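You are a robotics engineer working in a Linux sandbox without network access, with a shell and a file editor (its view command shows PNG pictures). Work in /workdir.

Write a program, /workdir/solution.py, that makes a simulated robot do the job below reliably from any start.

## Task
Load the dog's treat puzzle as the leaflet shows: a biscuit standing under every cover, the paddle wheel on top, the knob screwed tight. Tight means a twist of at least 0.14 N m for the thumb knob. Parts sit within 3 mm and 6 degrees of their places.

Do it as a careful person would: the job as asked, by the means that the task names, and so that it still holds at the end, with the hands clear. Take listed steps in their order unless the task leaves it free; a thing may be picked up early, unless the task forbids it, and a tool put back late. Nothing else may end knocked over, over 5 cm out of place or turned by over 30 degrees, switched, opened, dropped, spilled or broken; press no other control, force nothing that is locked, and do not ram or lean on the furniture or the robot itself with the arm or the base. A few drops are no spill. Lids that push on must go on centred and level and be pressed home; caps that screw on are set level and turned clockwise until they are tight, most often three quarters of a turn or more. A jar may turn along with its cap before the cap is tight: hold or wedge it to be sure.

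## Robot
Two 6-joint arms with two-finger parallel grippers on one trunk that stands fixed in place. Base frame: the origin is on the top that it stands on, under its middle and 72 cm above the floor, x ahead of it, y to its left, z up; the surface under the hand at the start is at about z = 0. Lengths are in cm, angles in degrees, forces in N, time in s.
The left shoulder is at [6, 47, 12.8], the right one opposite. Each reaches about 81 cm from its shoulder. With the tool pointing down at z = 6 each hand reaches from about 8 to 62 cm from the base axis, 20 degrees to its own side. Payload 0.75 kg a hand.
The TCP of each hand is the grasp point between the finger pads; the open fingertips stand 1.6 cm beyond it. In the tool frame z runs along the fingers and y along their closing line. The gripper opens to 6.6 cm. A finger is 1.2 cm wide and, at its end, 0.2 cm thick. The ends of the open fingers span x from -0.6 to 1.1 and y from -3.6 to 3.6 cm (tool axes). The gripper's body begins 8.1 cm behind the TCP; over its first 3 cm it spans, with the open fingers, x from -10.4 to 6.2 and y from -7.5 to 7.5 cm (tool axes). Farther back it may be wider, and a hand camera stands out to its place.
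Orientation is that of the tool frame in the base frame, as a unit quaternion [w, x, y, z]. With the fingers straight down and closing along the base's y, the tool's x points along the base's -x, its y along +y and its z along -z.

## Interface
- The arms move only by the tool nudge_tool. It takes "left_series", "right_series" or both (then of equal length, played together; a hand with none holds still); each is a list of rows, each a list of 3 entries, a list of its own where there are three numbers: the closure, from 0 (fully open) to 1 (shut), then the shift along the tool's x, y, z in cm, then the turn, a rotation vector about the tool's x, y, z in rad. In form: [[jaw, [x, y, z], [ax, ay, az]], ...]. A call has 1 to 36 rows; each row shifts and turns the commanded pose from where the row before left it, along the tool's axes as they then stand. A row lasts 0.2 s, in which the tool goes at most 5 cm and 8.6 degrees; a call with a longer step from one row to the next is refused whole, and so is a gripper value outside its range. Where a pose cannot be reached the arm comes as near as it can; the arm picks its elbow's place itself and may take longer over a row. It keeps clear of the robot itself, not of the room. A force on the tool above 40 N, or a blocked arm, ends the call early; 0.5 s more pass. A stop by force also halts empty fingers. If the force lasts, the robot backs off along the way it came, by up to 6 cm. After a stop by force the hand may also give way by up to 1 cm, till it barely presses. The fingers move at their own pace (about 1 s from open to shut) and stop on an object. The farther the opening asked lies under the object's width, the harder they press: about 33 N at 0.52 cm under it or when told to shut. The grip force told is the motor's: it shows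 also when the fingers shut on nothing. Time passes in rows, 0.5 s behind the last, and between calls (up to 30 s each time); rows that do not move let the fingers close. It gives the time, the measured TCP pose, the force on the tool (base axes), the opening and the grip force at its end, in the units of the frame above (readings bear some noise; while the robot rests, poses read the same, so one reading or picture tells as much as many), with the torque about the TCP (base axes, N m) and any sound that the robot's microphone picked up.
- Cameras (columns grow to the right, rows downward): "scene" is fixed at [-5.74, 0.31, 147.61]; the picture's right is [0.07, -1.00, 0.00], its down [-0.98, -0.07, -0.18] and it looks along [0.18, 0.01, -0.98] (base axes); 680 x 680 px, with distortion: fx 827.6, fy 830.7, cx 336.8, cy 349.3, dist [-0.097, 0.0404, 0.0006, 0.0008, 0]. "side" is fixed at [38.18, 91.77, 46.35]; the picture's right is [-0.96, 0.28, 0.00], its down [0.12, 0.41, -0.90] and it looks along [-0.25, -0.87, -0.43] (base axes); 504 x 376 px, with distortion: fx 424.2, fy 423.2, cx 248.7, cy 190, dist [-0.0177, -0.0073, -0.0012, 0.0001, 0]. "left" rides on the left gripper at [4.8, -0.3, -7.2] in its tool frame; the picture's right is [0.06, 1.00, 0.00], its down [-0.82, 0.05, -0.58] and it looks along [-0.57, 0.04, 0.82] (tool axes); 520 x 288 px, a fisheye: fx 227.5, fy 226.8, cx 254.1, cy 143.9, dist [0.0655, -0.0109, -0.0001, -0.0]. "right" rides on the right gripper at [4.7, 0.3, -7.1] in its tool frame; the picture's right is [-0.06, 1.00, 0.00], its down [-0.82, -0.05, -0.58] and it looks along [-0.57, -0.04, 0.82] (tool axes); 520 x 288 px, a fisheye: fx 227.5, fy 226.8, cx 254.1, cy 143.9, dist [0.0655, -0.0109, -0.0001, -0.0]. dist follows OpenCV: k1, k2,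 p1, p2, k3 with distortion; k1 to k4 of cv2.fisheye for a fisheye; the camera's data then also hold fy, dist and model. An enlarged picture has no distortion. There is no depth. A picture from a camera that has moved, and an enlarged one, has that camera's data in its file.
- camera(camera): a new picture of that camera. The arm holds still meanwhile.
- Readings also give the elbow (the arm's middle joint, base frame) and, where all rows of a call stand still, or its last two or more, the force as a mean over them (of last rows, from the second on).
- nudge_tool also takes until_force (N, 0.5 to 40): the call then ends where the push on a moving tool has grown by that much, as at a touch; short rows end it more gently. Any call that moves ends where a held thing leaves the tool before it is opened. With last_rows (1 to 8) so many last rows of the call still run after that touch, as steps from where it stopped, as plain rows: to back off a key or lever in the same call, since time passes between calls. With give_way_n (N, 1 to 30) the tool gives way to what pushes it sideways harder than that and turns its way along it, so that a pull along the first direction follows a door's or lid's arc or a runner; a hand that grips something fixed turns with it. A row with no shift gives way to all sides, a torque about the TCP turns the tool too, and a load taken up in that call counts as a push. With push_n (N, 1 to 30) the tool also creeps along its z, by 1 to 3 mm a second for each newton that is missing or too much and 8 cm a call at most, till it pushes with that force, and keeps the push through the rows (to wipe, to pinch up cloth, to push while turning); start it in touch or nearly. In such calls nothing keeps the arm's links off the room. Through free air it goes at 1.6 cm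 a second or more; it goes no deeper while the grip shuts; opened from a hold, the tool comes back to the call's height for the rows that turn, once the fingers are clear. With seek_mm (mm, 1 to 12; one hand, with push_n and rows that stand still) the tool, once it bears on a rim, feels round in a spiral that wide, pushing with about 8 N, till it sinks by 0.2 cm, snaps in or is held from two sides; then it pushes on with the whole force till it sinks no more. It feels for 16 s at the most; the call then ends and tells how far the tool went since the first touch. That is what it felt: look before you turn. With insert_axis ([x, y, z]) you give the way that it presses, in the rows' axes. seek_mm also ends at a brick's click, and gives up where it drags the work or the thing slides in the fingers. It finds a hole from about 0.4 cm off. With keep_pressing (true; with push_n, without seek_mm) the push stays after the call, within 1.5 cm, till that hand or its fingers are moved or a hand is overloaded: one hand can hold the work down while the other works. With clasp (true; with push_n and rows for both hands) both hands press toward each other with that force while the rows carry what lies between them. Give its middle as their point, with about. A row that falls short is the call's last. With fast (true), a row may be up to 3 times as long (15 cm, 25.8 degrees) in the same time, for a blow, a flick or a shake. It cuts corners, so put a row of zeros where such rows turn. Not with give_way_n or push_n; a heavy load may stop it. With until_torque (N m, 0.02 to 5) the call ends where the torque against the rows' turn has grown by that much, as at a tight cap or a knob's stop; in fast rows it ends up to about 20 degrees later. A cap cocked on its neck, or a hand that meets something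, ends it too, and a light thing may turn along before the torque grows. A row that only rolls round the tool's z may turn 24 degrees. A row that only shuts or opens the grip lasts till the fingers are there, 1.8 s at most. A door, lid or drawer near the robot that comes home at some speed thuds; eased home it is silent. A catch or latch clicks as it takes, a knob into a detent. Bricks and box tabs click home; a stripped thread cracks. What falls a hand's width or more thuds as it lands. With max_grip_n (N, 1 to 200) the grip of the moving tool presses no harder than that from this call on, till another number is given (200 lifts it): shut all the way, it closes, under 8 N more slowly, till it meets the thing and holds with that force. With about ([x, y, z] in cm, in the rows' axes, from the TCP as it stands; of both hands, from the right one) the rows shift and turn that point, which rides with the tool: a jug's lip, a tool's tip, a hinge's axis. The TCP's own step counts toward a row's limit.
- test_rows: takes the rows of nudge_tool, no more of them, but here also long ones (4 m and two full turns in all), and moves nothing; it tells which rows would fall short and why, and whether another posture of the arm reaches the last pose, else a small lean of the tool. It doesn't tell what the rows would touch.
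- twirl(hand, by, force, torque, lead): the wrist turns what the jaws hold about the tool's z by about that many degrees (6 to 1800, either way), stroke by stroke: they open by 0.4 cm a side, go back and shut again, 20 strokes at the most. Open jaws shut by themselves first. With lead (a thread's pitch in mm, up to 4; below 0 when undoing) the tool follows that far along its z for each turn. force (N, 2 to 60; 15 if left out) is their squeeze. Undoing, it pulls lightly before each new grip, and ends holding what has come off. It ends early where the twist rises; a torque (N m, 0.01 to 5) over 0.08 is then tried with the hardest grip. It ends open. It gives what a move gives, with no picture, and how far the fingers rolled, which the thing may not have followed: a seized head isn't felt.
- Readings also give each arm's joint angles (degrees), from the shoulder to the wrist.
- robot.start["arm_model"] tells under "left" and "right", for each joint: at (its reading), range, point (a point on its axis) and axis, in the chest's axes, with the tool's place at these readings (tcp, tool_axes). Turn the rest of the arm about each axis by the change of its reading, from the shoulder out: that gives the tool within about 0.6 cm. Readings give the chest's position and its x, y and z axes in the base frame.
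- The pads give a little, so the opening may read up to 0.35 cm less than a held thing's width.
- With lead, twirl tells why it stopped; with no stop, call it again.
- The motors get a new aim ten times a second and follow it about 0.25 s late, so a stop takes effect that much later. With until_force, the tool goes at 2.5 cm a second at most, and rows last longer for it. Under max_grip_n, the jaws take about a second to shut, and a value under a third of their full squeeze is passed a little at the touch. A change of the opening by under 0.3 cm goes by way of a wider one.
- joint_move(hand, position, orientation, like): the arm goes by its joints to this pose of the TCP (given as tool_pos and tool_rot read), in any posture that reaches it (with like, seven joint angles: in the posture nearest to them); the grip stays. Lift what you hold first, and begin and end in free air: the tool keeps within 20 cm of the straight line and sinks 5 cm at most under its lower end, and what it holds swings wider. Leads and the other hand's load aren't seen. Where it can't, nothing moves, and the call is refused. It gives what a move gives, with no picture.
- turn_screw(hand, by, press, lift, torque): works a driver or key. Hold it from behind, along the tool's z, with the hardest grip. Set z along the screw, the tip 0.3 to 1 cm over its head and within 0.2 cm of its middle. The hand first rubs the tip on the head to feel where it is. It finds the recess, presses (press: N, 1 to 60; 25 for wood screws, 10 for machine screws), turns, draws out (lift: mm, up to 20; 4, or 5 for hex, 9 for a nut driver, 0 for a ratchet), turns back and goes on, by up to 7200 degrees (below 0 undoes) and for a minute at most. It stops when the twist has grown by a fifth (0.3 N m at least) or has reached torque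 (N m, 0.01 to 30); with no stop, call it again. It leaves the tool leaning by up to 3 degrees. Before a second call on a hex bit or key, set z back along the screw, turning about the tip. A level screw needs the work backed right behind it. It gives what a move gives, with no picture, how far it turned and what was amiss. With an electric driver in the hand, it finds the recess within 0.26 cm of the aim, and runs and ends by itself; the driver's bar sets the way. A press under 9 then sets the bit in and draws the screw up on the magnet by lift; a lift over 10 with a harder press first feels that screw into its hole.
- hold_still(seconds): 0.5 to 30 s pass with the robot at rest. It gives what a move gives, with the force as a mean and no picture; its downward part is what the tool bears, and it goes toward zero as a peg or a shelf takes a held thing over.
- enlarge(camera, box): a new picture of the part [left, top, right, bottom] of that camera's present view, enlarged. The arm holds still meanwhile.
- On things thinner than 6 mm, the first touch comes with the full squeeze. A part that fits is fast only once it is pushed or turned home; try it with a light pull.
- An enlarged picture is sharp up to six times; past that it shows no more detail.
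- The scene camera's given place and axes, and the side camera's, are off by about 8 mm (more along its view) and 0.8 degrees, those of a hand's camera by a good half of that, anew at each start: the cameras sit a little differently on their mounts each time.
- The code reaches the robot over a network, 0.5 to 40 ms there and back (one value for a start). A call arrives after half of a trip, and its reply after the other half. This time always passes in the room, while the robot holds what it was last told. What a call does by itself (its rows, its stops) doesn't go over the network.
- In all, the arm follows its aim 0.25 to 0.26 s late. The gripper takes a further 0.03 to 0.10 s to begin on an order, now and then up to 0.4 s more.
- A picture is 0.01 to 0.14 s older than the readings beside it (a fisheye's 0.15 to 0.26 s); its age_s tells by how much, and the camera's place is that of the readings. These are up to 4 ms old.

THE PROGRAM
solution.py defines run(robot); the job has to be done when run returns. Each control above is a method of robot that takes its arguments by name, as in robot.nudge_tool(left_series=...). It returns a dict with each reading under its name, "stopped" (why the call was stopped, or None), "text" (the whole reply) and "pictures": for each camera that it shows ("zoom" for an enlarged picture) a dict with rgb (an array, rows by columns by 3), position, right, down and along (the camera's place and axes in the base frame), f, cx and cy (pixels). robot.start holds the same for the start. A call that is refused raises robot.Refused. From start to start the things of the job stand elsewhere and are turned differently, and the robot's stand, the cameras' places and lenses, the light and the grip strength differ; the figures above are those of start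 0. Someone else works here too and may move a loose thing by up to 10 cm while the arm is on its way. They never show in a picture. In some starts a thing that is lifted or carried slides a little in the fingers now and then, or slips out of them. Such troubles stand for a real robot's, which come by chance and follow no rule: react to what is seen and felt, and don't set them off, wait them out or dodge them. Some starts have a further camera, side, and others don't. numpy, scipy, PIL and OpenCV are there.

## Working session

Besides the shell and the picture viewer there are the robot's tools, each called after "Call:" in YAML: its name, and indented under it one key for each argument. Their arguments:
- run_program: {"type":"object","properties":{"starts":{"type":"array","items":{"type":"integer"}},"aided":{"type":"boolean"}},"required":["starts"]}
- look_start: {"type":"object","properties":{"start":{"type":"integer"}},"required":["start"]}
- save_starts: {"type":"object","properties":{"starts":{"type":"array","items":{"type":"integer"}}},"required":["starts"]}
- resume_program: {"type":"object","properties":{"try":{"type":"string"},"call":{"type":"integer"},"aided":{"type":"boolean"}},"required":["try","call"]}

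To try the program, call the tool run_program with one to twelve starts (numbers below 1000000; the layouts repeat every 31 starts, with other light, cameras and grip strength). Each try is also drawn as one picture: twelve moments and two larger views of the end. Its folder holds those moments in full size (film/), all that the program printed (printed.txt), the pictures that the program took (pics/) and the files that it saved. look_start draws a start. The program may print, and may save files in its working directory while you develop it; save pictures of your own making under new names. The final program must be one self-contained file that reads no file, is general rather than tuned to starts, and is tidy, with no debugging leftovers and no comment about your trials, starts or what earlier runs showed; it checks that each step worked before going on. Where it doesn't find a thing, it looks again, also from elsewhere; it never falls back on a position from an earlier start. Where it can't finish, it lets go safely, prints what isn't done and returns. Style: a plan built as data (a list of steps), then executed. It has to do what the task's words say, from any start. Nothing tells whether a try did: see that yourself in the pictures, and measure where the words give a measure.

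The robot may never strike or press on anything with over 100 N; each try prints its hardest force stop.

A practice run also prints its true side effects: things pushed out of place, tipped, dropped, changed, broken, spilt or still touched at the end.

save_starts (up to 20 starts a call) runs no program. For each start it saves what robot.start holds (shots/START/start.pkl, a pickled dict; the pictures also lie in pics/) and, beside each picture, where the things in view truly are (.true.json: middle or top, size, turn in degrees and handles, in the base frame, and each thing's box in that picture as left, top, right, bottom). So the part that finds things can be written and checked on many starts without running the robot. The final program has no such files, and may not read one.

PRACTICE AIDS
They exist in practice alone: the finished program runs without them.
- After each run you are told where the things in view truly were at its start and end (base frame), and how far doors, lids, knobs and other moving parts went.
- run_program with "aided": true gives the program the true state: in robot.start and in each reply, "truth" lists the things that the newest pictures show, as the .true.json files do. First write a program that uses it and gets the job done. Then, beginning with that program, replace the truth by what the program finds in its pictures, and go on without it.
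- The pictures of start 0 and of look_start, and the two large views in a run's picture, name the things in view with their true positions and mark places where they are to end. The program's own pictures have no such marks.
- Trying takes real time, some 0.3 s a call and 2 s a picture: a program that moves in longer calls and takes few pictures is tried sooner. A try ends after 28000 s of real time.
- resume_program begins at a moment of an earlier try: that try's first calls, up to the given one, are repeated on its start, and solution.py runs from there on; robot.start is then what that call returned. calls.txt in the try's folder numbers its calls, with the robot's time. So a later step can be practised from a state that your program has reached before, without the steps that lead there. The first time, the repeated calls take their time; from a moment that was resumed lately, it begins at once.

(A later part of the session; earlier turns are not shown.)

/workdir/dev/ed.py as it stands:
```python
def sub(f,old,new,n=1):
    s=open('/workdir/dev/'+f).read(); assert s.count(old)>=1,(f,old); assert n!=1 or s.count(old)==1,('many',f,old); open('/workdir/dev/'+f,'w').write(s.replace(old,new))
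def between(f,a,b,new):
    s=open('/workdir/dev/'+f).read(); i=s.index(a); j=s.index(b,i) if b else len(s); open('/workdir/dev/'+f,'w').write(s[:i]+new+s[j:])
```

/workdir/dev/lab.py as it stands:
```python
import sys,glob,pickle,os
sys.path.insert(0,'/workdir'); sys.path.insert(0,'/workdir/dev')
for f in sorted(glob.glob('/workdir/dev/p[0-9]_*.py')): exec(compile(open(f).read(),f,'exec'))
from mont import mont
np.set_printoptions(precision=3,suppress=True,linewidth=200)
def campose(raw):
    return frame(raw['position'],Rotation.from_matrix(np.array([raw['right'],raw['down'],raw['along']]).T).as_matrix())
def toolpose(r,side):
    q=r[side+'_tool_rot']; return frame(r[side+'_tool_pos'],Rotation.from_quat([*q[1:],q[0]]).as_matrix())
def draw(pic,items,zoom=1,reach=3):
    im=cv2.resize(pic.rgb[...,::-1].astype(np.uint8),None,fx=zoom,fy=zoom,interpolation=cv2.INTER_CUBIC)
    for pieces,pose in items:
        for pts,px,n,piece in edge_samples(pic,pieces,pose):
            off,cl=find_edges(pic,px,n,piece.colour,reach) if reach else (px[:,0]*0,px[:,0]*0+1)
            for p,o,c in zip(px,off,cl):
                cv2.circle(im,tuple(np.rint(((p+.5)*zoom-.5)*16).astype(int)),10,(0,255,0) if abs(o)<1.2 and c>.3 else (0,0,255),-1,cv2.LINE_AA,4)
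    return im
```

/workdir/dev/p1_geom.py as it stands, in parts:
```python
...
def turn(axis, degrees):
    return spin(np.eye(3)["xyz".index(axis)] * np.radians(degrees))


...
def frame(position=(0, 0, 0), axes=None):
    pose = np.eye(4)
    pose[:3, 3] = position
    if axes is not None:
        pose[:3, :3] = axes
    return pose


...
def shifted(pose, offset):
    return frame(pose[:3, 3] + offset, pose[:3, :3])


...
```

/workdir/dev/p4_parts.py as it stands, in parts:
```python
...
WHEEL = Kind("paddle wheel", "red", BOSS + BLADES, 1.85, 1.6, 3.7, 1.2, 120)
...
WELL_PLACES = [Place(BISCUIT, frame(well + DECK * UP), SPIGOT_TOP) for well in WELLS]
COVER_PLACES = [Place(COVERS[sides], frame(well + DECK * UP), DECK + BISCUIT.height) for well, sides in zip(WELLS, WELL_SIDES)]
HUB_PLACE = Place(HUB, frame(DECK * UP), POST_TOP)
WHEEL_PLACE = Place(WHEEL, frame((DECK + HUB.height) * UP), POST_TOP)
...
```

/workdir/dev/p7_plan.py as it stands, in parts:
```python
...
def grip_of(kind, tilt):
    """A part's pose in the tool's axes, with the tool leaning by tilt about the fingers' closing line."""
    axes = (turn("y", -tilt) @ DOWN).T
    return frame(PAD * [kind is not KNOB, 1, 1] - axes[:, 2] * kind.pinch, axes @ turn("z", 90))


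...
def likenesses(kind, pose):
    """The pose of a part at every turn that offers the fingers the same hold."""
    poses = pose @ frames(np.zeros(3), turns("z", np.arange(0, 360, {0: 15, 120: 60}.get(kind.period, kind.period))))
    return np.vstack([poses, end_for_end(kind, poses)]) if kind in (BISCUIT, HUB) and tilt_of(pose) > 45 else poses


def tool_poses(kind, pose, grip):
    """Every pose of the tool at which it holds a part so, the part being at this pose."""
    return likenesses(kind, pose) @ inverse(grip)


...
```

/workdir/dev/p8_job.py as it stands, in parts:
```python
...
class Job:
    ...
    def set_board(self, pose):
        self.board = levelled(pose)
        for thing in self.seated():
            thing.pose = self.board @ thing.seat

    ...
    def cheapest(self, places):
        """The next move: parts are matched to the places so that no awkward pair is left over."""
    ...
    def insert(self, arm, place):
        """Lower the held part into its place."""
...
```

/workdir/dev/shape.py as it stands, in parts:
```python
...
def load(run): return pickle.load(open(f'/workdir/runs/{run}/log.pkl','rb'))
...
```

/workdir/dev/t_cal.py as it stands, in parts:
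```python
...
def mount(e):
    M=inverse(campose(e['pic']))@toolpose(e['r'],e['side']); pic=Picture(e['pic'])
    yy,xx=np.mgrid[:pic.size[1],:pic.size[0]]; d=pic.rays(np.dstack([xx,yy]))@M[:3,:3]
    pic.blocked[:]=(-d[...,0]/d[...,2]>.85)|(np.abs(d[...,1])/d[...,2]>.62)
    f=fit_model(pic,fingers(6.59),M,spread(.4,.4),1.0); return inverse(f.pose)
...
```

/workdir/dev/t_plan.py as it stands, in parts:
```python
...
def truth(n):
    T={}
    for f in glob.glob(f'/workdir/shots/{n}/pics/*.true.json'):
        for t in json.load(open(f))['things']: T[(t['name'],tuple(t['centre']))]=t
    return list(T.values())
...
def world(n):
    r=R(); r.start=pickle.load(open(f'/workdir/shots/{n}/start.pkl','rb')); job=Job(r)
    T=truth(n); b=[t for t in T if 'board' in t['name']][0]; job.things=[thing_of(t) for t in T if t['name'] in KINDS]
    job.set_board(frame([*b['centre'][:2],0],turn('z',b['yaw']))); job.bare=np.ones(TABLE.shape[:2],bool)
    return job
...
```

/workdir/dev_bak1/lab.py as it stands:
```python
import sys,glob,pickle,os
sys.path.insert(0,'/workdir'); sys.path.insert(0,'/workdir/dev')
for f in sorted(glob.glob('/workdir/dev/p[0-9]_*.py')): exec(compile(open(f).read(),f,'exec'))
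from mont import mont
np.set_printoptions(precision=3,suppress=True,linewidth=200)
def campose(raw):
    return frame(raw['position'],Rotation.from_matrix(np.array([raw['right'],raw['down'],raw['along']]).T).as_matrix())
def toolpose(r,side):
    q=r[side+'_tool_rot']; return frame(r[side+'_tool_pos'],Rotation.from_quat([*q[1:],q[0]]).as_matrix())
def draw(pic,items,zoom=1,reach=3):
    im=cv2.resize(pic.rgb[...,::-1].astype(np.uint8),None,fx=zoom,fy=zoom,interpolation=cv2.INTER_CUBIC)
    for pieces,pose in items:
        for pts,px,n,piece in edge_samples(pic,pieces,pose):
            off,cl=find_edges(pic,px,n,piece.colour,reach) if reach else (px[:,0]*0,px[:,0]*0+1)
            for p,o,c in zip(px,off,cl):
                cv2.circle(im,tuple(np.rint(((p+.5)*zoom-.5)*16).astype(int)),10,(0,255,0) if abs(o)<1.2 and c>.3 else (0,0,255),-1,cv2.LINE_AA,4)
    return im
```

Call:
run_program:
  starts: [11,13,16,18,19]
  aided: true

```text
start 11: the program ran to its end; ended at 1014 s after 823 calls; force stops 0; side effects: none; picture: runs/021_start11/film.png
truly, at the start (base frame, cm): treat puzzle board middle [32.0, -2.7, 4.2], turned -90.0 degrees; dog biscuit middle [13.2, -7.3, 1.3], turned 106.0 degrees; round cover middle [24.2, -36.9, 1.8], turned 19.0 degrees; dog biscuit middle [30.8, 39.3, 1.3], turned -118.0 degrees; square cover middle [39.9, -37.7, 1.8], turned 112.0 degrees; dog biscuit middle [8.2, 0.4, 1.3], turned 60.0 degrees; hexagonal cover middle [19.1, -20.1, 1.8], turned -124.0 degrees; dog biscuit middle [47.4, 6.1, 1.3], turned 117.0 degrees; round cover middle [38.2, -27.0, 1.8], turned -65.0 degrees; dog biscuit middle [20.9, 33.8, 1.3], turned -130.0 degrees; square cover middle [33.1, -48.4, 1.8], turned 175.0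 degrees; dog biscuit middle [14.7, 9.1, 1.3], turned 131.0 degrees; hexagonal cover middle [27.4, -20.5, 1.8], turned 112.0 degrees; spinner hub middle [47.8, -8.4, 2.0], turned -176.0 degrees; paddle wheel middle [42.5, 23.9, 0.8], turned 93.0 degrees; thumb knob middle [45.2, -26.1, 1.0], turned -116.0 degrees
truly, at the end (base frame, cm): treat puzzle board middle [32.0, -2.7, 4.2], turned -90.0 degrees; dog biscuit middle [32.1, -11.0, 3.3], turned 77.0 degrees; round cover middle [32.0, 5.7, 3.8], turned -101.0 degrees; dog biscuit middle [39.3, 1.4, 3.3], turned -164.0 degrees; square cover middle [39.3, -6.9, 3.8], turned -90.0 degrees; dog biscuit middle [32.0, 5.8, 3.3], turned 15.0 degrees; hexagonal cover middle [39.3, 1.6, 3.8], turned -150.0 degrees; dog biscuit middle [24.8, -6.7, 3.3], turned 109.0 degrees; round cover middle [31.9, -11.1, 3.8], turned -66.0 degrees; dog biscuit middle [24.7, 1.5, 3.3], turned -159.0 degrees; square cover middle [24.7, 1.6, 3.8], turned 90.0 degrees; dog biscuit middle [39.4, -6.8, 3.3], turned 100.0 degrees; hexagonal cover middle [24.8, -6.8, 3.8], turned 150.0 degrees; spinner hub middle [32.0, -2.7, 4.0], turned 13.0 degrees; paddle wheel middle [30.9, -1.0, 6.7], turned 31.0 degrees; thumb knob middle [32.0, -2.7, 8.5], turned 6.0 degrees
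Setback at 'put a cover over every biscuit': the round cover is no longer where it was
The puzzle is loaded.

start 13: the program ran to its end; ended at 997 s after 774 calls; force stops 0; side effects: none; picture: runs/021_start13/film.png
truly, at the start (base frame, cm): treat puzzle board middle [35.6, -1.7, 4.2], turned -93.0 degrees; dog biscuit middle [9.5, 3.0, 2.0], turned 146.0 degrees; round cover middle [15.4, -35.7, 1.8], turned 113.0 degrees; dog biscuit middle [13.2, -5.2, 1.3], turned -17.0 degrees; square cover middle [27.0, -20.4, 1.8], turned -179.0 degrees; dog biscuit middle [22.3, 28.6, 1.3], turned 32.0 degrees; hexagonal cover middle [24.1, -33.6, 1.8], turned -92.0 degrees; dog biscuit middle [9.1, 31.0, 1.3], turned -135.0 degrees; round cover middle [37.1, -47.0, 1.8], turned -11.0 degrees; dog biscuit middle [47.3, 37.3, 1.3], turned 177.0 degrees; square cover middle [33.8, -32.8, 1.8], turned -71.0 degrees; dog biscuit middle [17.6, 31.3, 1.3], turned -12.0 degrees; hexagonal cover middle [9.7, -16.0, 1.8], turned -151.0 degrees; spinner hub middle [36.3, -21.8, 2.0], turned 132.0 degrees; paddle wheel middle [36.5, 22.1, 0.8], turned 1.0 degrees; thumb knob middle [26.9, -46.3, 1.0], turned 91.0 degrees
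truly, at the end (base frame, cm): treat puzzle board middle [35.6, -1.7, 4.2], turned -93.0 degrees; dog biscuit middle [42.8, -6.1, 3.3], turned -125.0 degrees; round cover middle [36.1, 6.7, 3.8], turned -71.0 degrees; dog biscuit middle [35.3, -10.0, 3.3], turned -35.0 degrees; square cover middle [42.8, -6.1, 3.8], turned -93.0 degrees; dog biscuit middle [28.2, -5.7, 3.3], turned 13.0 degrees; hexagonal cover middle [43.1, 2.2, 3.8], turned -153.0 degrees; dog biscuit middle [36.2, 6.7, 3.3], turned -107.0 degrees; round cover middle [35.2, -10.0, 3.8], turned 47.0 degrees; dog biscuit middle [43.2, 2.3, 3.3], turned 174.0 degrees; square cover middle [28.7, 2.9, 3.8], turned -3.0 degrees; dog biscuit middle [28.7, 2.8, 3.3], turned -30.0 degrees; hexagonal cover middle [28.2, -5.4, 3.8], turned -154.0 degrees; spinner hub middle [35.7, -1.6, 4.0], turned 143.0 degrees; paddle wheel middle [36.8, 0.1, 6.7], turned -33.0 degrees; thumb knob middle [35.6, -1.7, 8.5], turned -56.0 degrees
The puzzle is loaded.

start 16: the program ran to its end; ended at 947 s after 776 calls; force stops 0; side effects: none; picture: runs/021_start16/film.png
truly, at the start (base frame, cm): treat puzzle board middle [31.7, -4.3, 4.2], turned -91.0 degrees; dog biscuit middle [25.1, 19.2, 2.0], turned 168.0 degrees; round cover middle [10.1, -18.9, 1.8], turned -180.0 degrees; dog biscuit middle [38.2, 14.7, 1.3], turned 52.0 degrees; square cover middle [10.5, -7.8, 1.8], turned -104.0 degrees; dog biscuit middle [14.4, 5.1, 1.3], turned 42.0 degrees; hexagonal cover middle [44.3, -31.5, 1.8], turned -177.0 degrees; dog biscuit middle [20.0, 19.8, 2.0], turned -12.0 degrees; round cover middle [27.8, -36.1, 1.8], turned 176.0 degrees; dog biscuit middle [12.7, -0.4, 1.3],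 turned 135.0 degrees; square cover middle [28.9, -23.8, 1.8], turned 127.0 degrees; dog biscuit middle [14.6, 15.9, 0.9], turned -75.0 degrees; hexagonal cover middle [28.0, -46.9, 1.8], turned -33.0 degrees; spinner hub middle [39.0, -24.0, 2.0], turned -25.0 degrees; paddle wheel middle [40.1, 27.2, 0.8], turned 92.0 degrees; thumb knob middle [13.8, -32.9, 1.0], turned 121.0 degrees
truly, at the end (base frame, cm): treat puzzle board middle [31.7, -4.3, 4.2], turned -91.0 degrees; dog biscuit middle [31.8, 4.1, 3.3], turned 168.0 degrees; round cover middle [31.6, -12.6, 3.8], turned 150.0 degrees; dog biscuit middle [39.0, -0.2, 3.3], turned 37.0 degrees; square cover middle [24.4, 0.0, 3.8], turned -91.0 degrees; dog biscuit middle [24.3, -8.3, 3.3], turned 27.0 degrees; hexagonal cover middle [24.4, -8.3, 3.8], turned 89.0 degrees; dog biscuit middle [24.3, 0.0, 3.3], turned -28.0 degrees; round cover middle [31.8, 4.2, 3.8], turned 146.0 degrees; dog biscuit middle [31.6, -12.7, 3.3], turned 105.0 degrees; square cover middle [38.9, -8.5, 3.8], turned -180.0 degrees; dog biscuit middle [39.0, -8.4, 3.3], turned -46.0 degrees; hexagonal cover middle [39.1, -0.1, 3.8], turned 29.0 degrees; spinner hub middle [31.7, -4.3, 4.0], turned -12.0 degrees; paddle wheel middle [29.6, -4.3, 6.7], turned 90.0 degrees; thumb knob middle [31.7, -4.3, 8.5], turned 6.0 degrees
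The puzzle is loaded.

start 18: the program ran to its end; ended at 1038 s after 803 calls; force stops 0; side effects: none; picture: runs/021_start18/film.png
truly, at the start (base frame, cm): treat puzzle board middle [32.0, -2.7, 4.2], turned -90.0 degrees; dog biscuit middle [9.2, 24.9, 1.3], turned 21.0 degrees; round cover middle [28.1, -50.4, 1.8], turned -143.0 degrees; dog biscuit middle [9.9, 7.6, 1.3], turned -23.0 degrees; square cover middle [45.2, -22.2, 1.8], turned -32.0 degrees; dog biscuit middle [11.8, 0.5, 1.3], turned -23.0 degrees; hexagonal cover middle [5.1, -14.4, 1.8], turned -172.0 degrees; dog biscuit middle [48.3, 9.1, 1.3], turned 42.0 degrees; round cover middle [24.4, -20.5, 1.8], turned 42.0 degrees; dog biscuit middle [5.6, 10.4, 1.3], turned 89.0 degrees; square cover middle [39.0, -39.5, 1.8], turned -124.0 degrees; dog biscuit middle [27.2, 13.9, 2.0], turned 13.0 degrees; hexagonal cover middle [8.6, -26.4, 1.8], turned 85.0 degrees; spinner hub middle [14.3, -32.9, 2.0], turned -177.0 degrees; paddle wheel middle [41.5, 22.8, 0.8], turned -84.0 degrees; thumb knob middle [35.2, -32.7, 1.0], turned 146.0 degrees
truly, at the end (base frame, cm): treat puzzle board middle [31.9, -2.9, 4.2], turned -90.0 degrees; dog biscuit middle [24.8, -7.2, 3.3], turned 36.0 degrees; round cover middle [31.8, 5.5, 3.8], turned 45.0 degrees; dog biscuit middle [39.3, -7.0, 3.3], turned -37.0 degrees; square cover middle [39.3, -7.1, 3.8], turned 90.0 degrees; dog biscuit middle [31.9, -11.3, 3.3], turned -51.0 degrees; hexagonal cover middle [24.6, -7.2, 3.8], turned 151.0 degrees; round cover middle [32.0, -11.3, 3.8], turned 36.0 degrees; dog biscuit middle [31.7, 5.6, 3.3], turned 103.0 degrees; square cover middle [24.5, 1.2, 3.8], turned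 -90.0 degrees; dog biscuit middle [39.2, 1.4, 3.3], turned 13.0 degrees; hexagonal cover middle [39.2, 1.4, 3.8], turned -90.0 degrees; spinner hub middle [31.9, -2.9, 4.0], turned -14.0 degrees; paddle wheel middle [34.0, -2.9, 6.7], turned -90.0 degrees; thumb knob middle [31.9, -2.9, 8.5], turned 0.0 degrees; biscuit plate middle [25.5, 22.3, 0.4], turned -90.0 degrees
The puzzle is loaded.

start 19: the program ran to its end; ended at 1036 s after 828 calls; force stops 0; side effects: none; picture: runs/021_start19/film.png
truly, at the start (base frame, cm): treat puzzle board middle [32.0, -2.7, 4.2], turned -90.0 degrees; dog biscuit middle [28.9, 33.0, 2.0], turned -42.0 degrees; round cover middle [37.8, -19.7, 1.8], turned 120.0 degrees; dog biscuit middle [14.4, -7.8, 1.3], turned 113.0 degrees; square cover middle [35.5, -28.8, 1.8], turned -174.0 degrees; dog biscuit middle [27.9, 14.3, 0.9], turned -179.0 degrees; hexagonal cover middle [18.5, -21.4, 1.8], turned 84.0 degrees; dog biscuit middle [5.1, 16.1, 1.3], turned -97.0 degrees; round cover middle [25.4, -23.4, 1.8], turned -82.0 degrees; dog biscuit middle [16.3, 3.3, 1.3], turned -152.0 degrees; square cover middle [20.4, -36.0, 1.8], turned -127.0 degrees; dog biscuit middle [24.5, 24.4, 2.0], turned 8.0 degrees; hexagonal cover middle [42.0, -33.3, 1.8], turned 107.0 degrees; spinner hub middle [45.8, -24.5, 2.0], turned -60.0 degrees; paddle wheel middle [41.9, 23.3, 0.8], turned 90.0 degrees; thumb knob middle [39.2, -44.0, 1.0], turned -142.0 degrees
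truly, at the end (base frame, cm): treat puzzle board middle [32.0, -2.7, 4.2], turned -90.0 degrees; dog biscuit middle [39.4, 1.4, 3.3], turned -74.0 degrees; round cover middle [32.0, 5.7, 3.8], turned 129.0 degrees; dog biscuit middle [39.2, -6.7, 3.3], turned 83.0 degrees; square cover middle [24.7, 1.6, 3.8], turned -90.0 degrees; dog biscuit middle [31.9, 5.6, 3.3], turned 0.0 degrees; hexagonal cover middle [24.7, -6.8, 3.8], turned 90.0 degrees; round cover middle [32.0, -11.1, 3.8], turned -94.0 degrees; dog biscuit middle [31.9, -11.0, 3.3], turned 179.0 degrees; square cover middle [39.2, -6.8, 3.8], turned -180.0 degrees; dog biscuit middle [24.7, 1.5, 3.3], turned -2.0 degrees; hexagonal cover middle [39.2, 1.6, 3.8], turned -150.0 degrees; spinner hub middle [32.0, -2.7, 4.0], turned 8.0 degrees; paddle wheel middle [30.9, -0.9, 6.7], turned 30.0 degrees; thumb knob middle [32.0, -2.7, 8.5], turned -173.0 degrees; biscuit plate middle [26.7, 25.4, 0.4], turned -92.0 degrees
The puzzle is loaded.
```

```bash
cd /workdir/dev; export OMP_NUM_THREADS=1 OPENBLAS_NUM_THREADS=1; for r in 11 13 16 18 19; do echo == $r; python tl.py 021_start$r | grep -vE "twist=" | awk '/inserted/{n++} {print}' | grep -E "inserted|TROUBLE|relay True|knob=" | awk '{ if ($2=="inserted") { s=$0; gsub(/tool-goal.*/,"",s); print s } else print substr($0,1,120)}' | grep -vE "inserted biscuit" | cut -c1-110; done
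```

```text
== 11
381 inserted round cover seen-target [-0.01  0.02  0.13] tilt 1.6 
413 inserted hexagonal cover seen-target [0.02 0.05 0.12] tilt 0.4 
453 inserted square cover seen-target [-0.04  0.33 -0.1 ] tilt 5.1 
465 TROUBLE the round cover is no longer where it was
566 inserted square cover seen-target [-0.07  0.05  0.01] tilt 0.5 
606 inserted hexagonal cover seen-target [-0.01  0.06  0.13] tilt 0.2 
642 inserted round cover seen-target [-0.06 -0.06  0.18] tilt 1.2 
688 inserted spinner hub seen-target [-0.04 -0.01  0.18] tilt 0.3 
725 inserted paddle wheel seen-target [-0.02 -0.04  0.1 ] tilt 0.1 
733 CHOOSE thumb knob right cost 4.3 tilt 16 at [ 45.  -26.3  -0. ] lean 0 -> [ 34.4 -27.2] relay True
780 inserted thumb knob seen-target [-0.04  0.06  0.09] tilt 1.0 
822 note knob=[31.87 -2.91  8.39] share=0.84 yaw=169.51 board=89.5
891 note knob=[31.88 -2.9   8.24] share=0.85 yaw=-132.01 board=89.33
957 note knob=[31.89 -2.91  8.1 ] share=0.83 yaw=-65.65 board=89.53
1025 note knob=[31.85 -2.91  7.94] share=0.8 yaw=-8.53 board=89.52
1101 note knob=[31.85 -2.91  7.81] share=0.87 yaw=45.92 board=89.33
1161 note knob=[31.88 -2.82  7.67] share=0.88 yaw=-174.65 board=89.86
== 13
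399 inserted round cover seen-target [0.   0.   0.09] tilt 2.7 
437 inserted hexagonal cover seen-target [0.02 0.04 0.08] tilt 0.3 
473 inserted square cover seen-target [0.02 0.02 0.03] tilt 0.3 
507 inserted square cover seen-target [ 0.03  0.04 -0.03] tilt 0.3 
545 inserted hexagonal cover seen-target [ 0.01 -0.01  0.14] tilt 3.6 
583 inserted round cover seen-target [ 0.03 -0.01 -0.01] tilt 0.7 
625 inserted spinner hub seen-target [ 0.02 -0.   -0.  ] tilt 0.3 
670 inserted paddle wheel seen-target [-0.12  0.09  0.15] tilt 1.5 
710 inserted thumb knob seen-target [-0.03  0.01  0.23] tilt 0.3 
742 note knob=[35.4  -1.47  8.39] share=0.86 yaw=-72.9 board=87.34
810 note knob=[35.4  -1.48  8.24] share=0.87 yaw=1.27 board=87.29
880 note knob=[35.37 -1.48  8.1 ] share=0.85 yaw=59.72 board=87.31
948 note knob=[35.38 -1.48  7.95] share=0.87 yaw=116.93 board=87.26
1016 note knob=[35.4  -1.47  7.82] share=0.87 yaw=178.05 board=87.28
1102 note knob=[35.42 -1.44  7.7 ] share=0.79 yaw=-111.05 board=87.2
1120 note knob=[35.42 -1.43  7.71] share=0.87 yaw=-115.83 board=87.21
== 16
389 inserted round cover seen-target [-0.06  0.04  0.08] tilt 0.5 
435 inserted square cover seen-target [-0.03  0.23  0.08] tilt 2.2 
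481 inserted square cover seen-target [-0.05  0.32  0.13] tilt 5.5 
515 inserted hexagonal cover seen-target [0.01 0.09 0.09] tilt 1.0 
553 inserted round cover seen-target [-0.01  0.03  0.19] tilt 0.5 
585 inserted hexagonal cover seen-target [-0.04  0.07 -0.03] tilt 0.3 
625 inserted spinner hub seen-target [-0.03 -0.01  0.24] tilt 0.5 
664 inserted paddle wheel seen-target [-0.03  0.11  0.19] tilt 2.7 
672 CHOOSE thumb knob right cost 3.3 tilt 32 at [ 13.8 -33.1  -0. ] lean 0 -> [ 12.  -14.4] relay True
717 inserted thumb knob seen-target [0.01 0.03 0.17] tilt 0.2 
759 note knob=[31.64 -4.42  8.34] share=0.88 yaw=-68.4 board=89.57
829 note knob=[31.64 -4.41  8.2 ] share=0.9 yaw=-10.99 board=89.6
901 note knob=[31.66 -4.4   8.07] share=0.88 yaw=60.71 board=89.84
977 note knob=[31.62 -4.42  7.9 ] share=0.89 yaw=115.07 board=89.74
1045 note knob=[31.64 -4.38  7.77] share=0.89 yaw=172.22 board=89.59
1117 note knob=[31.67 -4.27  7.7 ] share=0.88 yaw=-52.74 board=89.93
== 18
396 inserted round cover seen-target [-0.02  0.01  0.11] tilt 0.5 
444 inserted square cover seen-target [-0.09 -0.06  0.06] tilt 0.7 
480 inserted hexagonal cover seen-target [-0.02  0.11  0.01] tilt 0.4 
520 inserted hexagonal cover seen-target [-0.05  0.07  0.02] tilt 0.5 
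566 inserted round cover seen-target [-0.01  0.18  0.4 ] tilt 0.5 
591 inserted round cover seen-target [0.02 0.01 0.23] tilt 0.9 
627 inserted square cover seen-target [ 0.06  0.14 -0.09] tilt 0.8 
673 inserted spinner hub seen-target [ 0.03  0.07 -0.03] tilt 1.4 
720 inserted paddle wheel seen-target [-0.1   0.04  0.2 ] tilt 1.4 
766 inserted thumb knob seen-target [0.01 0.01 0.06] tilt 0.3 
808 note knob=[31.37 -2.91  8.35] share=0.78 yaw=-136.24 board=90.73
880 note knob=[31.37 -2.9   8.2 ] share=0.84 yaw=-67.62 board=90.75
946 note knob=[31.36 -2.91  8.08] share=0.86 yaw=-10.81 board=90.73
1018 note knob=[31.36 -2.89  7.92] share=0.86 yaw=58.16 board=90.76
1095 note knob=[31.38 -2.91  7.78] share=0.86 yaw=115.23 board=90.8
1181 note knob=[31.44 -2.79  7.69] share=0.81 yaw=-121.2 board=90.63
== 19
405 inserted round cover seen-target [-0.02 -0.02  0.32] tilt 5.2 
439 inserted round cover seen-target [-0.01  0.06  0.07] tilt 0.3 
481 inserted hexagonal cover seen-target [-0.06  0.05  0.05] tilt 0.3 
523 inserted square cover seen-target [-0.03  0.05  0.17] tilt 2.6 
567 inserted round cover seen-target [-0.04 -0.02  0.05] tilt 2.9 
606 inserted hexagonal cover seen-target [-0.08  0.08  0.09] tilt 0.6 
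654 inserted square cover seen-target [-0.12  0.11  0.02] tilt 1.2 
693 inserted spinner hub seen-target [-0.07 -0.01  5.49] tilt 3.3 
726 inserted spinner hub seen-target [-0.07  0.01  0.01] tilt 1.1 
769 inserted paddle wheel seen-target [-0.09  0.11  0.4 ] tilt 5.5 
813 inserted thumb knob seen-target [-0.05  0.02  0.3 ] tilt 1.4 
855 note knob=[32.08 -2.95  8.35] share=0.78 yaw=-10.04 board=89.71
925 note knob=[32.06 -2.96  8.2 ] share=0.87 yaw=59.76 board=89.61
997 note knob=[32.1  -2.95  8.05] share=0.89 yaw=118.25 board=89.9
1075 note knob=[32.09 -2.94  7.92] share=0.87 yaw=171.99 board=89.7
1147 note knob=[32.09 -2.96  7.77] share=0.83 yaw=-130.54 board=89.74
1218 note knob=[32.09 -2.91  7.7 ] share=0.85 yaw=6.33 board=89.87
```

View /workdir/runs/021_start19/film.png

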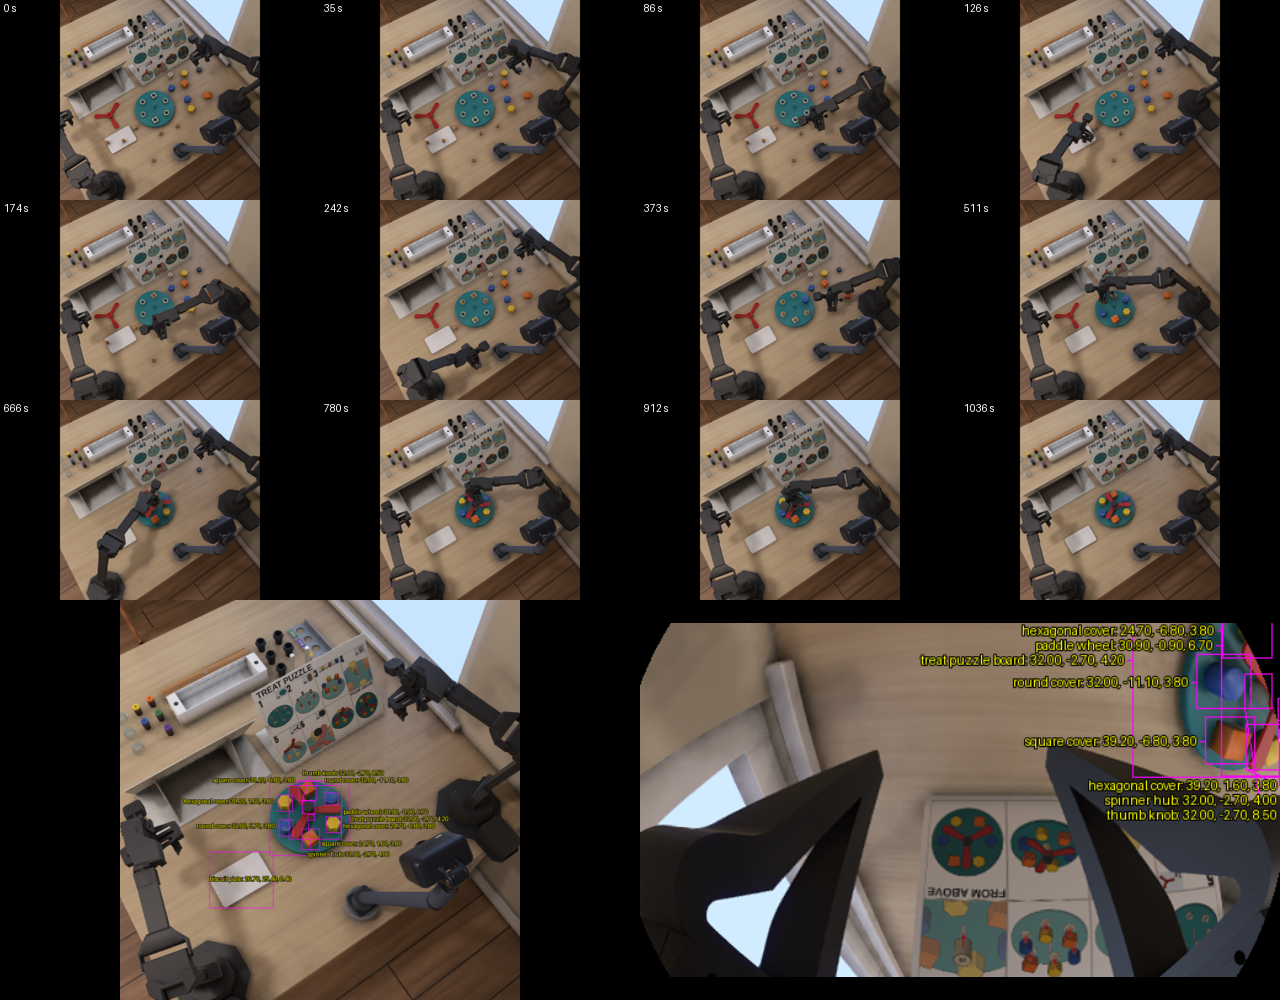

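```bash
cd /workdir/dev; export OMP_NUM_THREADS=1 OPENBLAS_NUM_THREADS=1
cat > v.py <<'E'
from shape import *
import json
for run,spot in (('021_start18',(24.5,1.2)),('021_start19',(24.7,-6.8))):
    L=load(run); last=None; n=0
    for i,e in enumerate(L):
        if e['tag']=='look' and e.get('truth'):
            for t in e['truth']:
                if t['name']=='dog biscuit' and np.hypot(t['middle'][0]-spot[0],t['middle'][1]-spot[1])<1: last=(i,t['middle']); n+=1
    print(run,len(L),n,last)
print(L[0]['truth'][0]); print([t for t in L[0]['truth'] if 'wheel' in t['name']])
for d in sorted(glob.glob('/workdir/shots/*'),key=lambda s:int(s.split('/')[-1])):
    T=json.load(open(glob.glob(d+'/pics/*scene.true.json')[0])); T=T if isinstance(T,list) else T.get('things',T)
    print(d.split('/')[-1],[ (t['middle'][:2],t.get('turn',t.get('turned'))) for t in T if 'board' in t['name']],end='; ')
E
python v.py; cat t_plan.py
```

```text
from shape import *
import json,time
class R: pass
def truth(n):
    T={}
    for f in glob.glob(f'/workdir/shots/{n}/pics/*.true.json'):
        for t in json.load(open(f))['things']: T[(t['name'],tuple(t['centre']))]=t
    return list(T.values())
def thing_of(t):
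    k=KINDS[t['name']]; c=np.array(t['centre'])
    if t['tilt']>45: P=frame([*c[:2],0],turn('z',t['yaw']+90))@frame([-k.height/2,0,k.width/2],LYING)
    elif k is WHEEL: P=frame([*c[:2],0],turn('z',t['yaw']))
    else: P=frame([*c[:2],t['foot_top_z'][0]],turn('z',t['yaw']))
    return Thing(k,P)
def world(n):
    r=R(); r.start=pickle.load(open(f'/workdir/shots/{n}/start.pkl','rb')); job=Job(r)
    T=truth(n); b=[t for t in T if 'board' in t['name']][0]; job.things=[thing_of(t) for t in T if t['name'] in KINDS]
    job.set_board(frame([*b['centre'][:2],0],turn('z',b['yaw']))); job.bare=np.ones(TABLE.shape[:2],bool)
    return job
if __name__=='__main__':
  t0=time.time()
  for n in map(int,sys.argv[1:]):
    job=world(n); out=[]
    for places in (WELL_PLACES,COVER_PLACES,[HUB_PLACE],[WHEEL_PLACE],[KNOB_PLACE]):
        for _ in range(12):
            if not job.vacant(places): break
            try: m=job.cheapest(job.vacant(places))
            except Trouble as e: out.append('none '+places[0].kind.name); break
            th=m.thing; ly=tilt_of(th.pose)>45
            if m.cost>2.5 or ly or m.place is None: out.append(f"{th.kind.name[:6]}{th.pose[:2,3].round(0)}{'lying' if ly else ''} {m.cost:.1f}{m.arm.side[0]}{np.degrees(np.arctan2(m.grip[0,2],-m.grip[2,2])):.0f}{'' if m.place else ' relay'};")
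            if m.place: th.place=m.place; th.seat=m.place.pose; job.set_board(job.board)
            else: th.pose=m.target
    print(n,len(job.things),*out)
  print(time.time()-t0)Traceback (most recent call last):
  File "/workdir/dev/v.py", line 8, in <module>
    if t['name']=='dog biscuit' and np.hypot(t['middle'][0]-spot[0],t['middle'][1]-spot[1])<1: last=(i,t['middle']); n+=1
                                             ~^^^^^^^^^^
KeyError: 'middle'
```

View /workdir/start0/pics/000_scene.png

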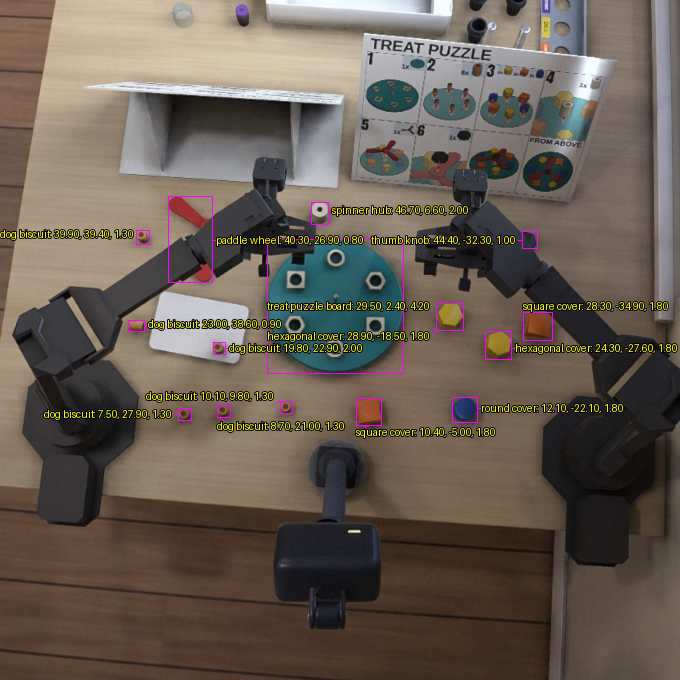

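```bash
cd /workdir/dev; export OMP_NUM_THREADS=1 OPENBLAS_NUM_THREADS=1
cat > v.py <<'E'
from t_plan import *
for run,spot in (('021_start18',(24.5,1.2)),('021_start19',(24.7,-6.8))):
    L=load(run); last=None; n=0
    for i,e in enumerate(L):
        if e['tag']=='look' and e.get('truth'):
            for t in e['truth']:
                if t['name']=='dog biscuit' and np.hypot(t['centre'][0]-spot[0],t['centre'][1]-spot[1])<1: last=(i,t['centre'],t['tilt']); n+=1
    print(run,len(L),n,last)
print([t for t in L[0]['truth'] if 'board' in t['name']]); print([t for t in L[0]['truth'] if 'wheel' in t['name']])
for n in sorted(map(int,os.listdir('/workdir/shots'))):
    print(n,[(t['centre'][:2],t['yaw']) for t in truth(n) if 'board' in t['name']],end='; ')
E
python v.py
python - <<'E'
import cv2,glob
im=cv2.imread('/workdir/start0/pics/000_scene.png')
print(glob.glob('/workdir/pics/*')[:20])
E
```

```text
021_start18 1236 92 (1219, [24.7, 1.1, 3.3], 0)
021_start19 1273 97 (1256, [24.7, -6.9, 3.3], 0)
[{'name': 'treat puzzle board', 'centre': [32.0, -2.7, 4.2], 'size': [25.0, 25.0, 8.4], 'yaw': -90.0, 'tilt': 0, 'foot_top_z': [0.0, 8.4]}]
[{'name': 'paddle wheel', 'centre': [41.9, 23.3, 0.8], 'size': [17.8, 15.8, 1.6], 'yaw': 90.0, 'tilt': 0, 'foot_top_z': [0.0, 1.6]}]
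0 [([29.5, 2.4], -176.0)]; 1 [([33.3, -2.9], -88.0)]; 2 [([27.0, 2.3], -90.0)]; 3 [([33.2, -4.3], 88.0)]; 4 [([35.4, -5.2], 1.0)]; 5 [([33.6, -3.4], -93.0)]; 6 [([32.0, -2.7], -90.0)]; 7 [([31.0, -2.5], -95.0)]; 8 [([30.0, 1.1], -92.0)]; 9 [([31.3, -3.0], -88.0)]; 10 [([23.5, -1.7], -179.0)]; 11 [([32.0, -2.7], -90.0)]; 12 [([33.9, -3.0], -90.0)]; 13 [([35.6, -1.7], -93.0)]; 14 [([33.6, -7.0], -92.0)]; 15 [([26.1, -6.4], -83.0)]; 16 [([31.7, -4.3], -91.0)]; 17 [([27.1, -4.0], -87.0)]; 18 [([32.0, -2.7], -90.0)]; 19 [([32.0, -2.7], -90.0)]; []
```

```bash
cd /workdir/dev; export OMP_NUM_THREADS=1 OPENBLAS_NUM_THREADS=1
cat > v.py <<'E'
from t_plan import *
rng=np.random.default_rng(1)
for n in range(20):
    job=world(n); out=[]
    for places in (WELL_PLACES,COVER_PLACES,[HUB_PLACE]):
        for pl in places:
            c=[t for t in job.things if not t.place and t.kind is pl.kind]
            if c: c[0].place=pl; c[0].seat=pl.pose
    job.set_board(job.board)
    w=[t for t in job.things if t.kind is WHEEL]
    if not w: continue
    w=w[0]; base=w.pose.copy()
    for k in range(5):
        w.pose=base@frame(axes=turn('z',24*k))
        if k: w.pose=shifted(w.pose,np.r_[rng.uniform(-5,2),rng.uniform(-3,7),0])
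        m=job.cheapest([WHEEL_PLACE])
        out.append(f"{m.cost:.1f}{m.arm.side[0]}{np.degrees(np.arctan2(m.grip[0,2],-m.grip[2,2])):.0f}{'' if m.place else '*'}")
    print(n,*out,end=' | ')
print()
E
python v.py
cp p7_plan.py /tmp/p7_old.py; cp p8_job.py /tmp/p8_old.py
python - <<'E'
import sys; sys.path.insert(0,'/workdir/dev')
from ed import *
sub('p7_plan.py','np.arange(0, 360, {0: 15, 120: 60}.get(kind.period, kind.period))','np.arange(0, 360, kind.period or 15)')
sub('p7_plan.py','axes @ turn("z", 90))','axes @ turn("z", -90))')
E
python v.py
```

```text
0 0.1l-8 0.1l-8 0.0l0 0.0l0 0.3l-8 | 1 0.8l-24 0.3l-16 0.9l-16 0.2l-8 0.2l-8 | 2 0.0l0 0.0l0 0.0l0 0.0l0 0.0l0 | 3 0.7l-24 1.8l-32 0.4l-16 0.3l-16 0.3l-16 | 4 0.6l-16 0.6l-16 0.6l-16 0.6l-16 0.6l-16 | 5 0.7l-24 0.7l-16 0.4l-16 1.1l-24 0.3l-16 | 6 0.1l-8 0.1l-8 0.2l-8 0.1l-8 0.1l-8 | 7 0.7l-24 1.2l-24 1.5l-24 0.0l-8 0.8l-16 | 8 0.5l-16 0.8l-24 0.0l0 0.5l-16 0.0l-8 | 9 0.3l-16 0.8l-24 0.1l-8 0.3l-16 0.8l-24 | 10 0.6l-16 0.3l-8 0.4l-16 0.8l-24 0.8l-24 | 11 0.8l-24 0.1l-8 0.6l-16 0.1l-8 0.1l-8 | 12 0.6l-16 0.3l-8 0.3l-16 0.3l-16 0.9l-24 | 13 0.2l-8 0.2l-8 0.2l-8 0.2l-8 0.2l-8 | 14 0.7l-16 0.6l-16 0.7l-16 0.6l-16 0.7l-16 | 15 0.6l-16 0.4l-16 0.6l-16 0.3l-16 0.2l-8 | 16 0.3l-16 0.3l-8 0.3l-16 0.3l-16 0.3l-16 | 17 0.0l-8 0.0l-8 0.0l-8 0.0l-8 0.0l-8 | 18 0.2l-8 0.1l-8 0.1l-8 0.1l-8 0.9l-24 | 19 0.5l-16 0.1l-8 0.1l-8 0.1l-8 0.1l-8 | 
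0 0.1l-8 0.1l-8 0.0l0 0.1l-8 0.3l-8 | 1 0.9l-16 0.4l-16 1.0l-24 0.4l-16 0.4l-16 | 2 0.0l0 0.0l0 0.1l0 0.1l0 0.1l0 | 3 0.9l-16 1.9l-24 0.4l-16 0.3l-16 0.4l-16 | 4 0.8l-24 0.7l-16 0.7l-16 0.6l-16 0.6l-16 | 5 1.2l-24 0.9l-16 0.9l-24 1.1l-24 0.6l-16 | 6 0.3l-16 0.3l-8 0.3l-16 0.3l-8 0.3l-8 | 7 1.1l-16 1.6l-24 1.5l-24 0.2l-8 0.8l-16 | 8 0.5l-16 1.3l-24 0.1l-8 0.9l-24 0.1l0 | 9 0.3l-16 1.3l-24 0.3l-16 0.5l-16 0.9l-24 | 10 0.6l-16 0.4l0 0.8l-24 0.8l-24 0.9l-16 | 11 0.9l-16 0.3l-16 0.9l-24 0.4l-16 0.3l-8 | 12 0.8l-16 0.5l-16 0.5l-16 0.8l-24 1.0l-24 | 13 0.4l-16 0.4l-16 0.4l-16 0.4l-16 0.4l-16 | 14 1.9l-32 2.0l-32 1.9l-24 2.0l-24 1.9l-32 | 15 0.6l-16 0.4l-16 1.0l-24 0.3l-16 0.3l-16 | 16 0.5l-16 0.5l-16 0.5l-16 0.8l-24 0.5l-16 | 17 0.1l-8 0.1l-8 0.1l-8 0.1l-8 0.1l-8 | 18 0.6l-16 0.4l-8 0.3l-8 0.3l-16 1.3l-24 | 19 0.5l-16 0.3l-8 0.3l-8 0.3l-8 0.4l-8 | 
```

```bash
cd /workdir/dev; export OMP_NUM_THREADS=1 OPENBLAS_NUM_THREADS=1
cat > v.py <<'E'
from t_plan import *
job=world(14); a=job.arms[0]
for t in (-24,0,24):
    g=grip_of(WHEEL,t); p=tool_poses(WHEEL,np.eye(4),g)[0]
    print(t,'printed',np.degrees(np.arctan2(g[0,2],-g[2,2])).round(),'steepness',-(p[:3,:3]@a.mount[:3,2])[2].round(2))
rows=[]
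for d in sorted(glob.glob('/workdir/runs/01[56]*')+glob.glob('/workdir/runs/02*')):
    if not os.path.exists(d+'/log.pkl'): continue
    L=load(os.path.basename(d)); first=False
    for i,e in enumerate(L):
        if e['tag']=='choose': first=True; ch=e
        if e['tag']=='inserted' and first:
            first=False; t=round(np.degrees(np.arctan2(-ch['grip'][0,2],-ch['grip'][2,2])))
            j=max(k for k in range(i) if L[k]['tag']=='fit' and L[k]['pieces'][0][1]=='teal')
            nxt=next((x['tag'] for x in L[i+1:] if x['tag'] in('inserted','choose','trouble')),'choose')
            rows.append((e['name'].split()[-1],t,nxt!='choose',L[j]['fit'][1],np.hypot(*(e['seen']-e['target'])[:2,3])))
for n in ('biscuit','cover','hub','wheel','knob'):
    print(n,*['%d: %d/%d s%d e%.2f;'%(t,sum(r[2] for r in rs),len(rs),np.median([r[3] for r in rs]),np.median([r[4] for r in rs])) for t in sorted({r[1] for r in rows if r[0]==n}) for rs in [[r for r in rows if r[0]==n and r[1]==t]]])
E
python v.py
```

```text
-24 printed 24.0 steepness 0.98
0 printed 0.0 steepness 0.82
24 printed -24.0 steepness 0.52
biscuit -50: 0/5 s517 e0.16; -40: 0/3 s472 e0.17; -24: 1/10 s312 e0.10; -16: 0/8 s441 e0.10; -8: 0/6 s526 e0.13; 0: 3/63 s596 e0.09; 8: 1/28 s508 e0.11; 16: 0/3 s487 e0.07; 50: 0/1 s554 e0.27; 58: 0/2 s692 e0.13;
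cover -40: 0/1 s393 e0.11; -32: 0/1 s419 e0.14; -24: 3/10 s433 e0.10; -16: 2/17 s469 e0.08; -8: 0/14 s507 e0.14; 0: 9/47 s524 e0.09; 8: 2/22 s364 e0.05; 16: 0/6 s375 e0.06; 24: 1/6 s407 e0.11; 32: 0/1 s488 e0.03;
hub -32: 0/1 s647 e0.02; -24: 0/1 s579 e0.05; -16: 0/5 s517 e0.06; 0: 0/7 s425 e0.05; 8: 0/3 s418 e0.04; 24: 1/1 s425 e0.07; 32: 0/1 s526 e0.07;
wheel -24: 0/4 s409 e0.12; -16: 0/4 s313 e0.08; -8: 0/1 s238 e0.07; 0: 0/1 s219 e0.11; 8: 2/5 s396 e0.13; 16: 1/2 s395 e0.10; 24: 1/2 s518 e0.13; 32: 0/1 s500 e0.04;
knob 0: 2/19 s426 e0.08;
```

```bash
cd /workdir/dev; export OMP_NUM_THREADS=1 OPENBLAS_NUM_THREADS=1
python tl.py 020_start13 | grep -E "cover" | grep -vE "note" | cut -c1-100 | head -40
```

```text
350 CHOOSE round cover right cost 0.0 tilt 0 at [ 36.9 -46.9  -0.1] lean 0 -> [35.  -9.7] relay Fals
389 inserted round cover seen-target [ 0.21 -0.01  0.63] tilt 3.1 tool-goal [0.23 0.1  0.54] grip [ 
404 inserted round cover seen-target [ 0.24 -0.05  0.33] tilt 1.6 tool-goal [ 0.15 -0.11  0.27] grip
429 inserted round cover seen-target [0.15 0.02 0.33] tilt 0.6 tool-goal [-0.07 -0.06  0.29] grip [ 
452 inserted round cover seen-target [ 0.17 -0.02  0.41] tilt 0.6 tool-goal [ 0.27 -0.01  0.37] grip
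475 inserted round cover seen-target [0.22 0.   0.46] tilt 1.1 tool-goal [ 0.2  -0.17  0.4 ] grip [ 
494 inserted round cover seen-target [0.11 0.06 0.33] tilt 1.7 tool-goal [0.05 0.15 0.28] grip [ 0.6
496 TROUBLE the round cover does not go into its place
581 CHOOSE round cover right cost 0.0 tilt 0 at [ 34.6 -39.9  -0.1] lean 0 -> [35.  -9.8] relay Fals
611 inserted round cover seen-target [0.27 0.07 0.49] tilt 1.4 tool-goal [ 0.18 -0.02  0.49] grip [ 
630 inserted round cover seen-target [0.24 0.1  0.45] tilt 1.1 tool-goal [0.18 0.03 0.42] grip [ 0.3
649 inserted round cover seen-target [ 0.11 -0.03  0.36] tilt 0.6 tool-goal [-0.12 -0.08  0.34] grip
670 inserted round cover seen-target [ 0.17 -0.04  0.38] tilt 0.7 tool-goal [ 0.28 -0.07  0.36] grip
689 inserted round cover seen-target [ 0.16 -0.    0.46] tilt 0.7 tool-goal [ 0.1  -0.21  0.45] grip
704 inserted round cover seen-target [ 0.32 -0.04  0.64] tilt 1.8 tool-goal [0.23 0.09 0.61] grip [ 
706 TROUBLE the round cover does not go into its place
791 CHOOSE round cover right cost 0.0 tilt 0 at [ 28.2 -40.   -0. ] lean 0 -> [35.  -9.8] relay Fals
819 inserted round cover seen-target [ 0.15 -0.01  0.32] tilt 1.2 tool-goal [ 0.09 -0.05  0.29] grip
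842 inserted round cover seen-target [0.13 0.05 0.31] tilt 0.6 tool-goal [ 0.08 -0.02  0.3 ] grip [ 
867 inserted round cover seen-target [0.16 0.02 0.35] tilt 0.3 tool-goal [-0.06 -0.03  0.32] grip [ 
896 inserted round cover seen-target [ 0.17 -0.05  0.39] tilt 0.9 tool-goal [ 0.25 -0.1   0.35] grip
921 inserted round cover seen-target [ 0.09 -0.03  0.3 ] tilt 0.8 tool-goal [ 0.05 -0.19  0.26] grip
936 inserted round cover seen-target [0.22 0.01 0.32] tilt 1.0 tool-goal [0.17 0.09 0.28] grip [ 0.4
938 TROUBLE the round cover does not go into its place
1021 CHOOSE round cover right cost 0.0 tilt 0 at [ 34.8 -39.7  -0. ] lean 0 -> [35.  -9.8] relay Fal
1051 inserted round cover seen-target [0.21 0.06 0.41] tilt 2.0 tool-goal [ 0.18 -0.02  0.36] grip [
1072 inserted round cover seen-target [0.15 0.06 0.48] tilt 1.5 tool-goal [0.07 0.01 0.43] grip [ 0.
1093 inserted round cover seen-target [0.19 0.02 0.5 ] tilt 1.7 tool-goal [-0.05 -0.05  0.41] grip [
1112 inserted round cover seen-target [ 0.21 -0.12  0.39] tilt 1.2 tool-goal [ 0.33 -0.16  0.3 ] gri
1135 inserted round cover seen-target [ 0.11 -0.01  0.32] tilt 1.2 tool-goal [ 0.09 -0.22  0.28] gri
1154 inserted round cover seen-target [ 0.19 -0.08  0.35] tilt 1.6 tool-goal [0.13 0.04 0.29] grip [
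1156 TROUBLE the round cover does not go into its place
1241 CHOOSE round cover right cost 0.0 tilt 0 at [ 28.3 -40.1  -0.1] lean 0 -> [35.  -9.8] relay Fal
1267 inserted round cover seen-target [0.21 0.03 0.35] tilt 1.2 tool-goal [ 0.16 -0.04  0.31] grip [
1284 inserted round cover seen-target [0.15 0.05 0.4 ] tilt 0.5 tool-goal [ 0.1  -0.01  0.4 ] grip [
1299 inserted round cover seen-target [0.21 0.04 0.33] tilt 0.8 tool-goal [-0.05  0.01  0.32] grip [
1314 inserted round cover seen-target [0.05 0.02 0.29] tilt 1.2 tool-goal [ 0.17 -0.02  0.23] grip [
1322 CHOOSE hexagonal cover right cost 0.0 tilt 0 at [  9.4 -15.7  -0. ] lean 0 -> [27.9 -5.3] relay
1350 inserted hexagonal cover seen-target [0.24 0.05 0.5 ] tilt 0.5 tool-goal [ 0.19 -0.03  0.47] gr
1375 inserted hexagonal cover seen-target [0.07 0.09 0.24] tilt 0.5 tool-goal [0.04 0.07 0.23] grip 
```

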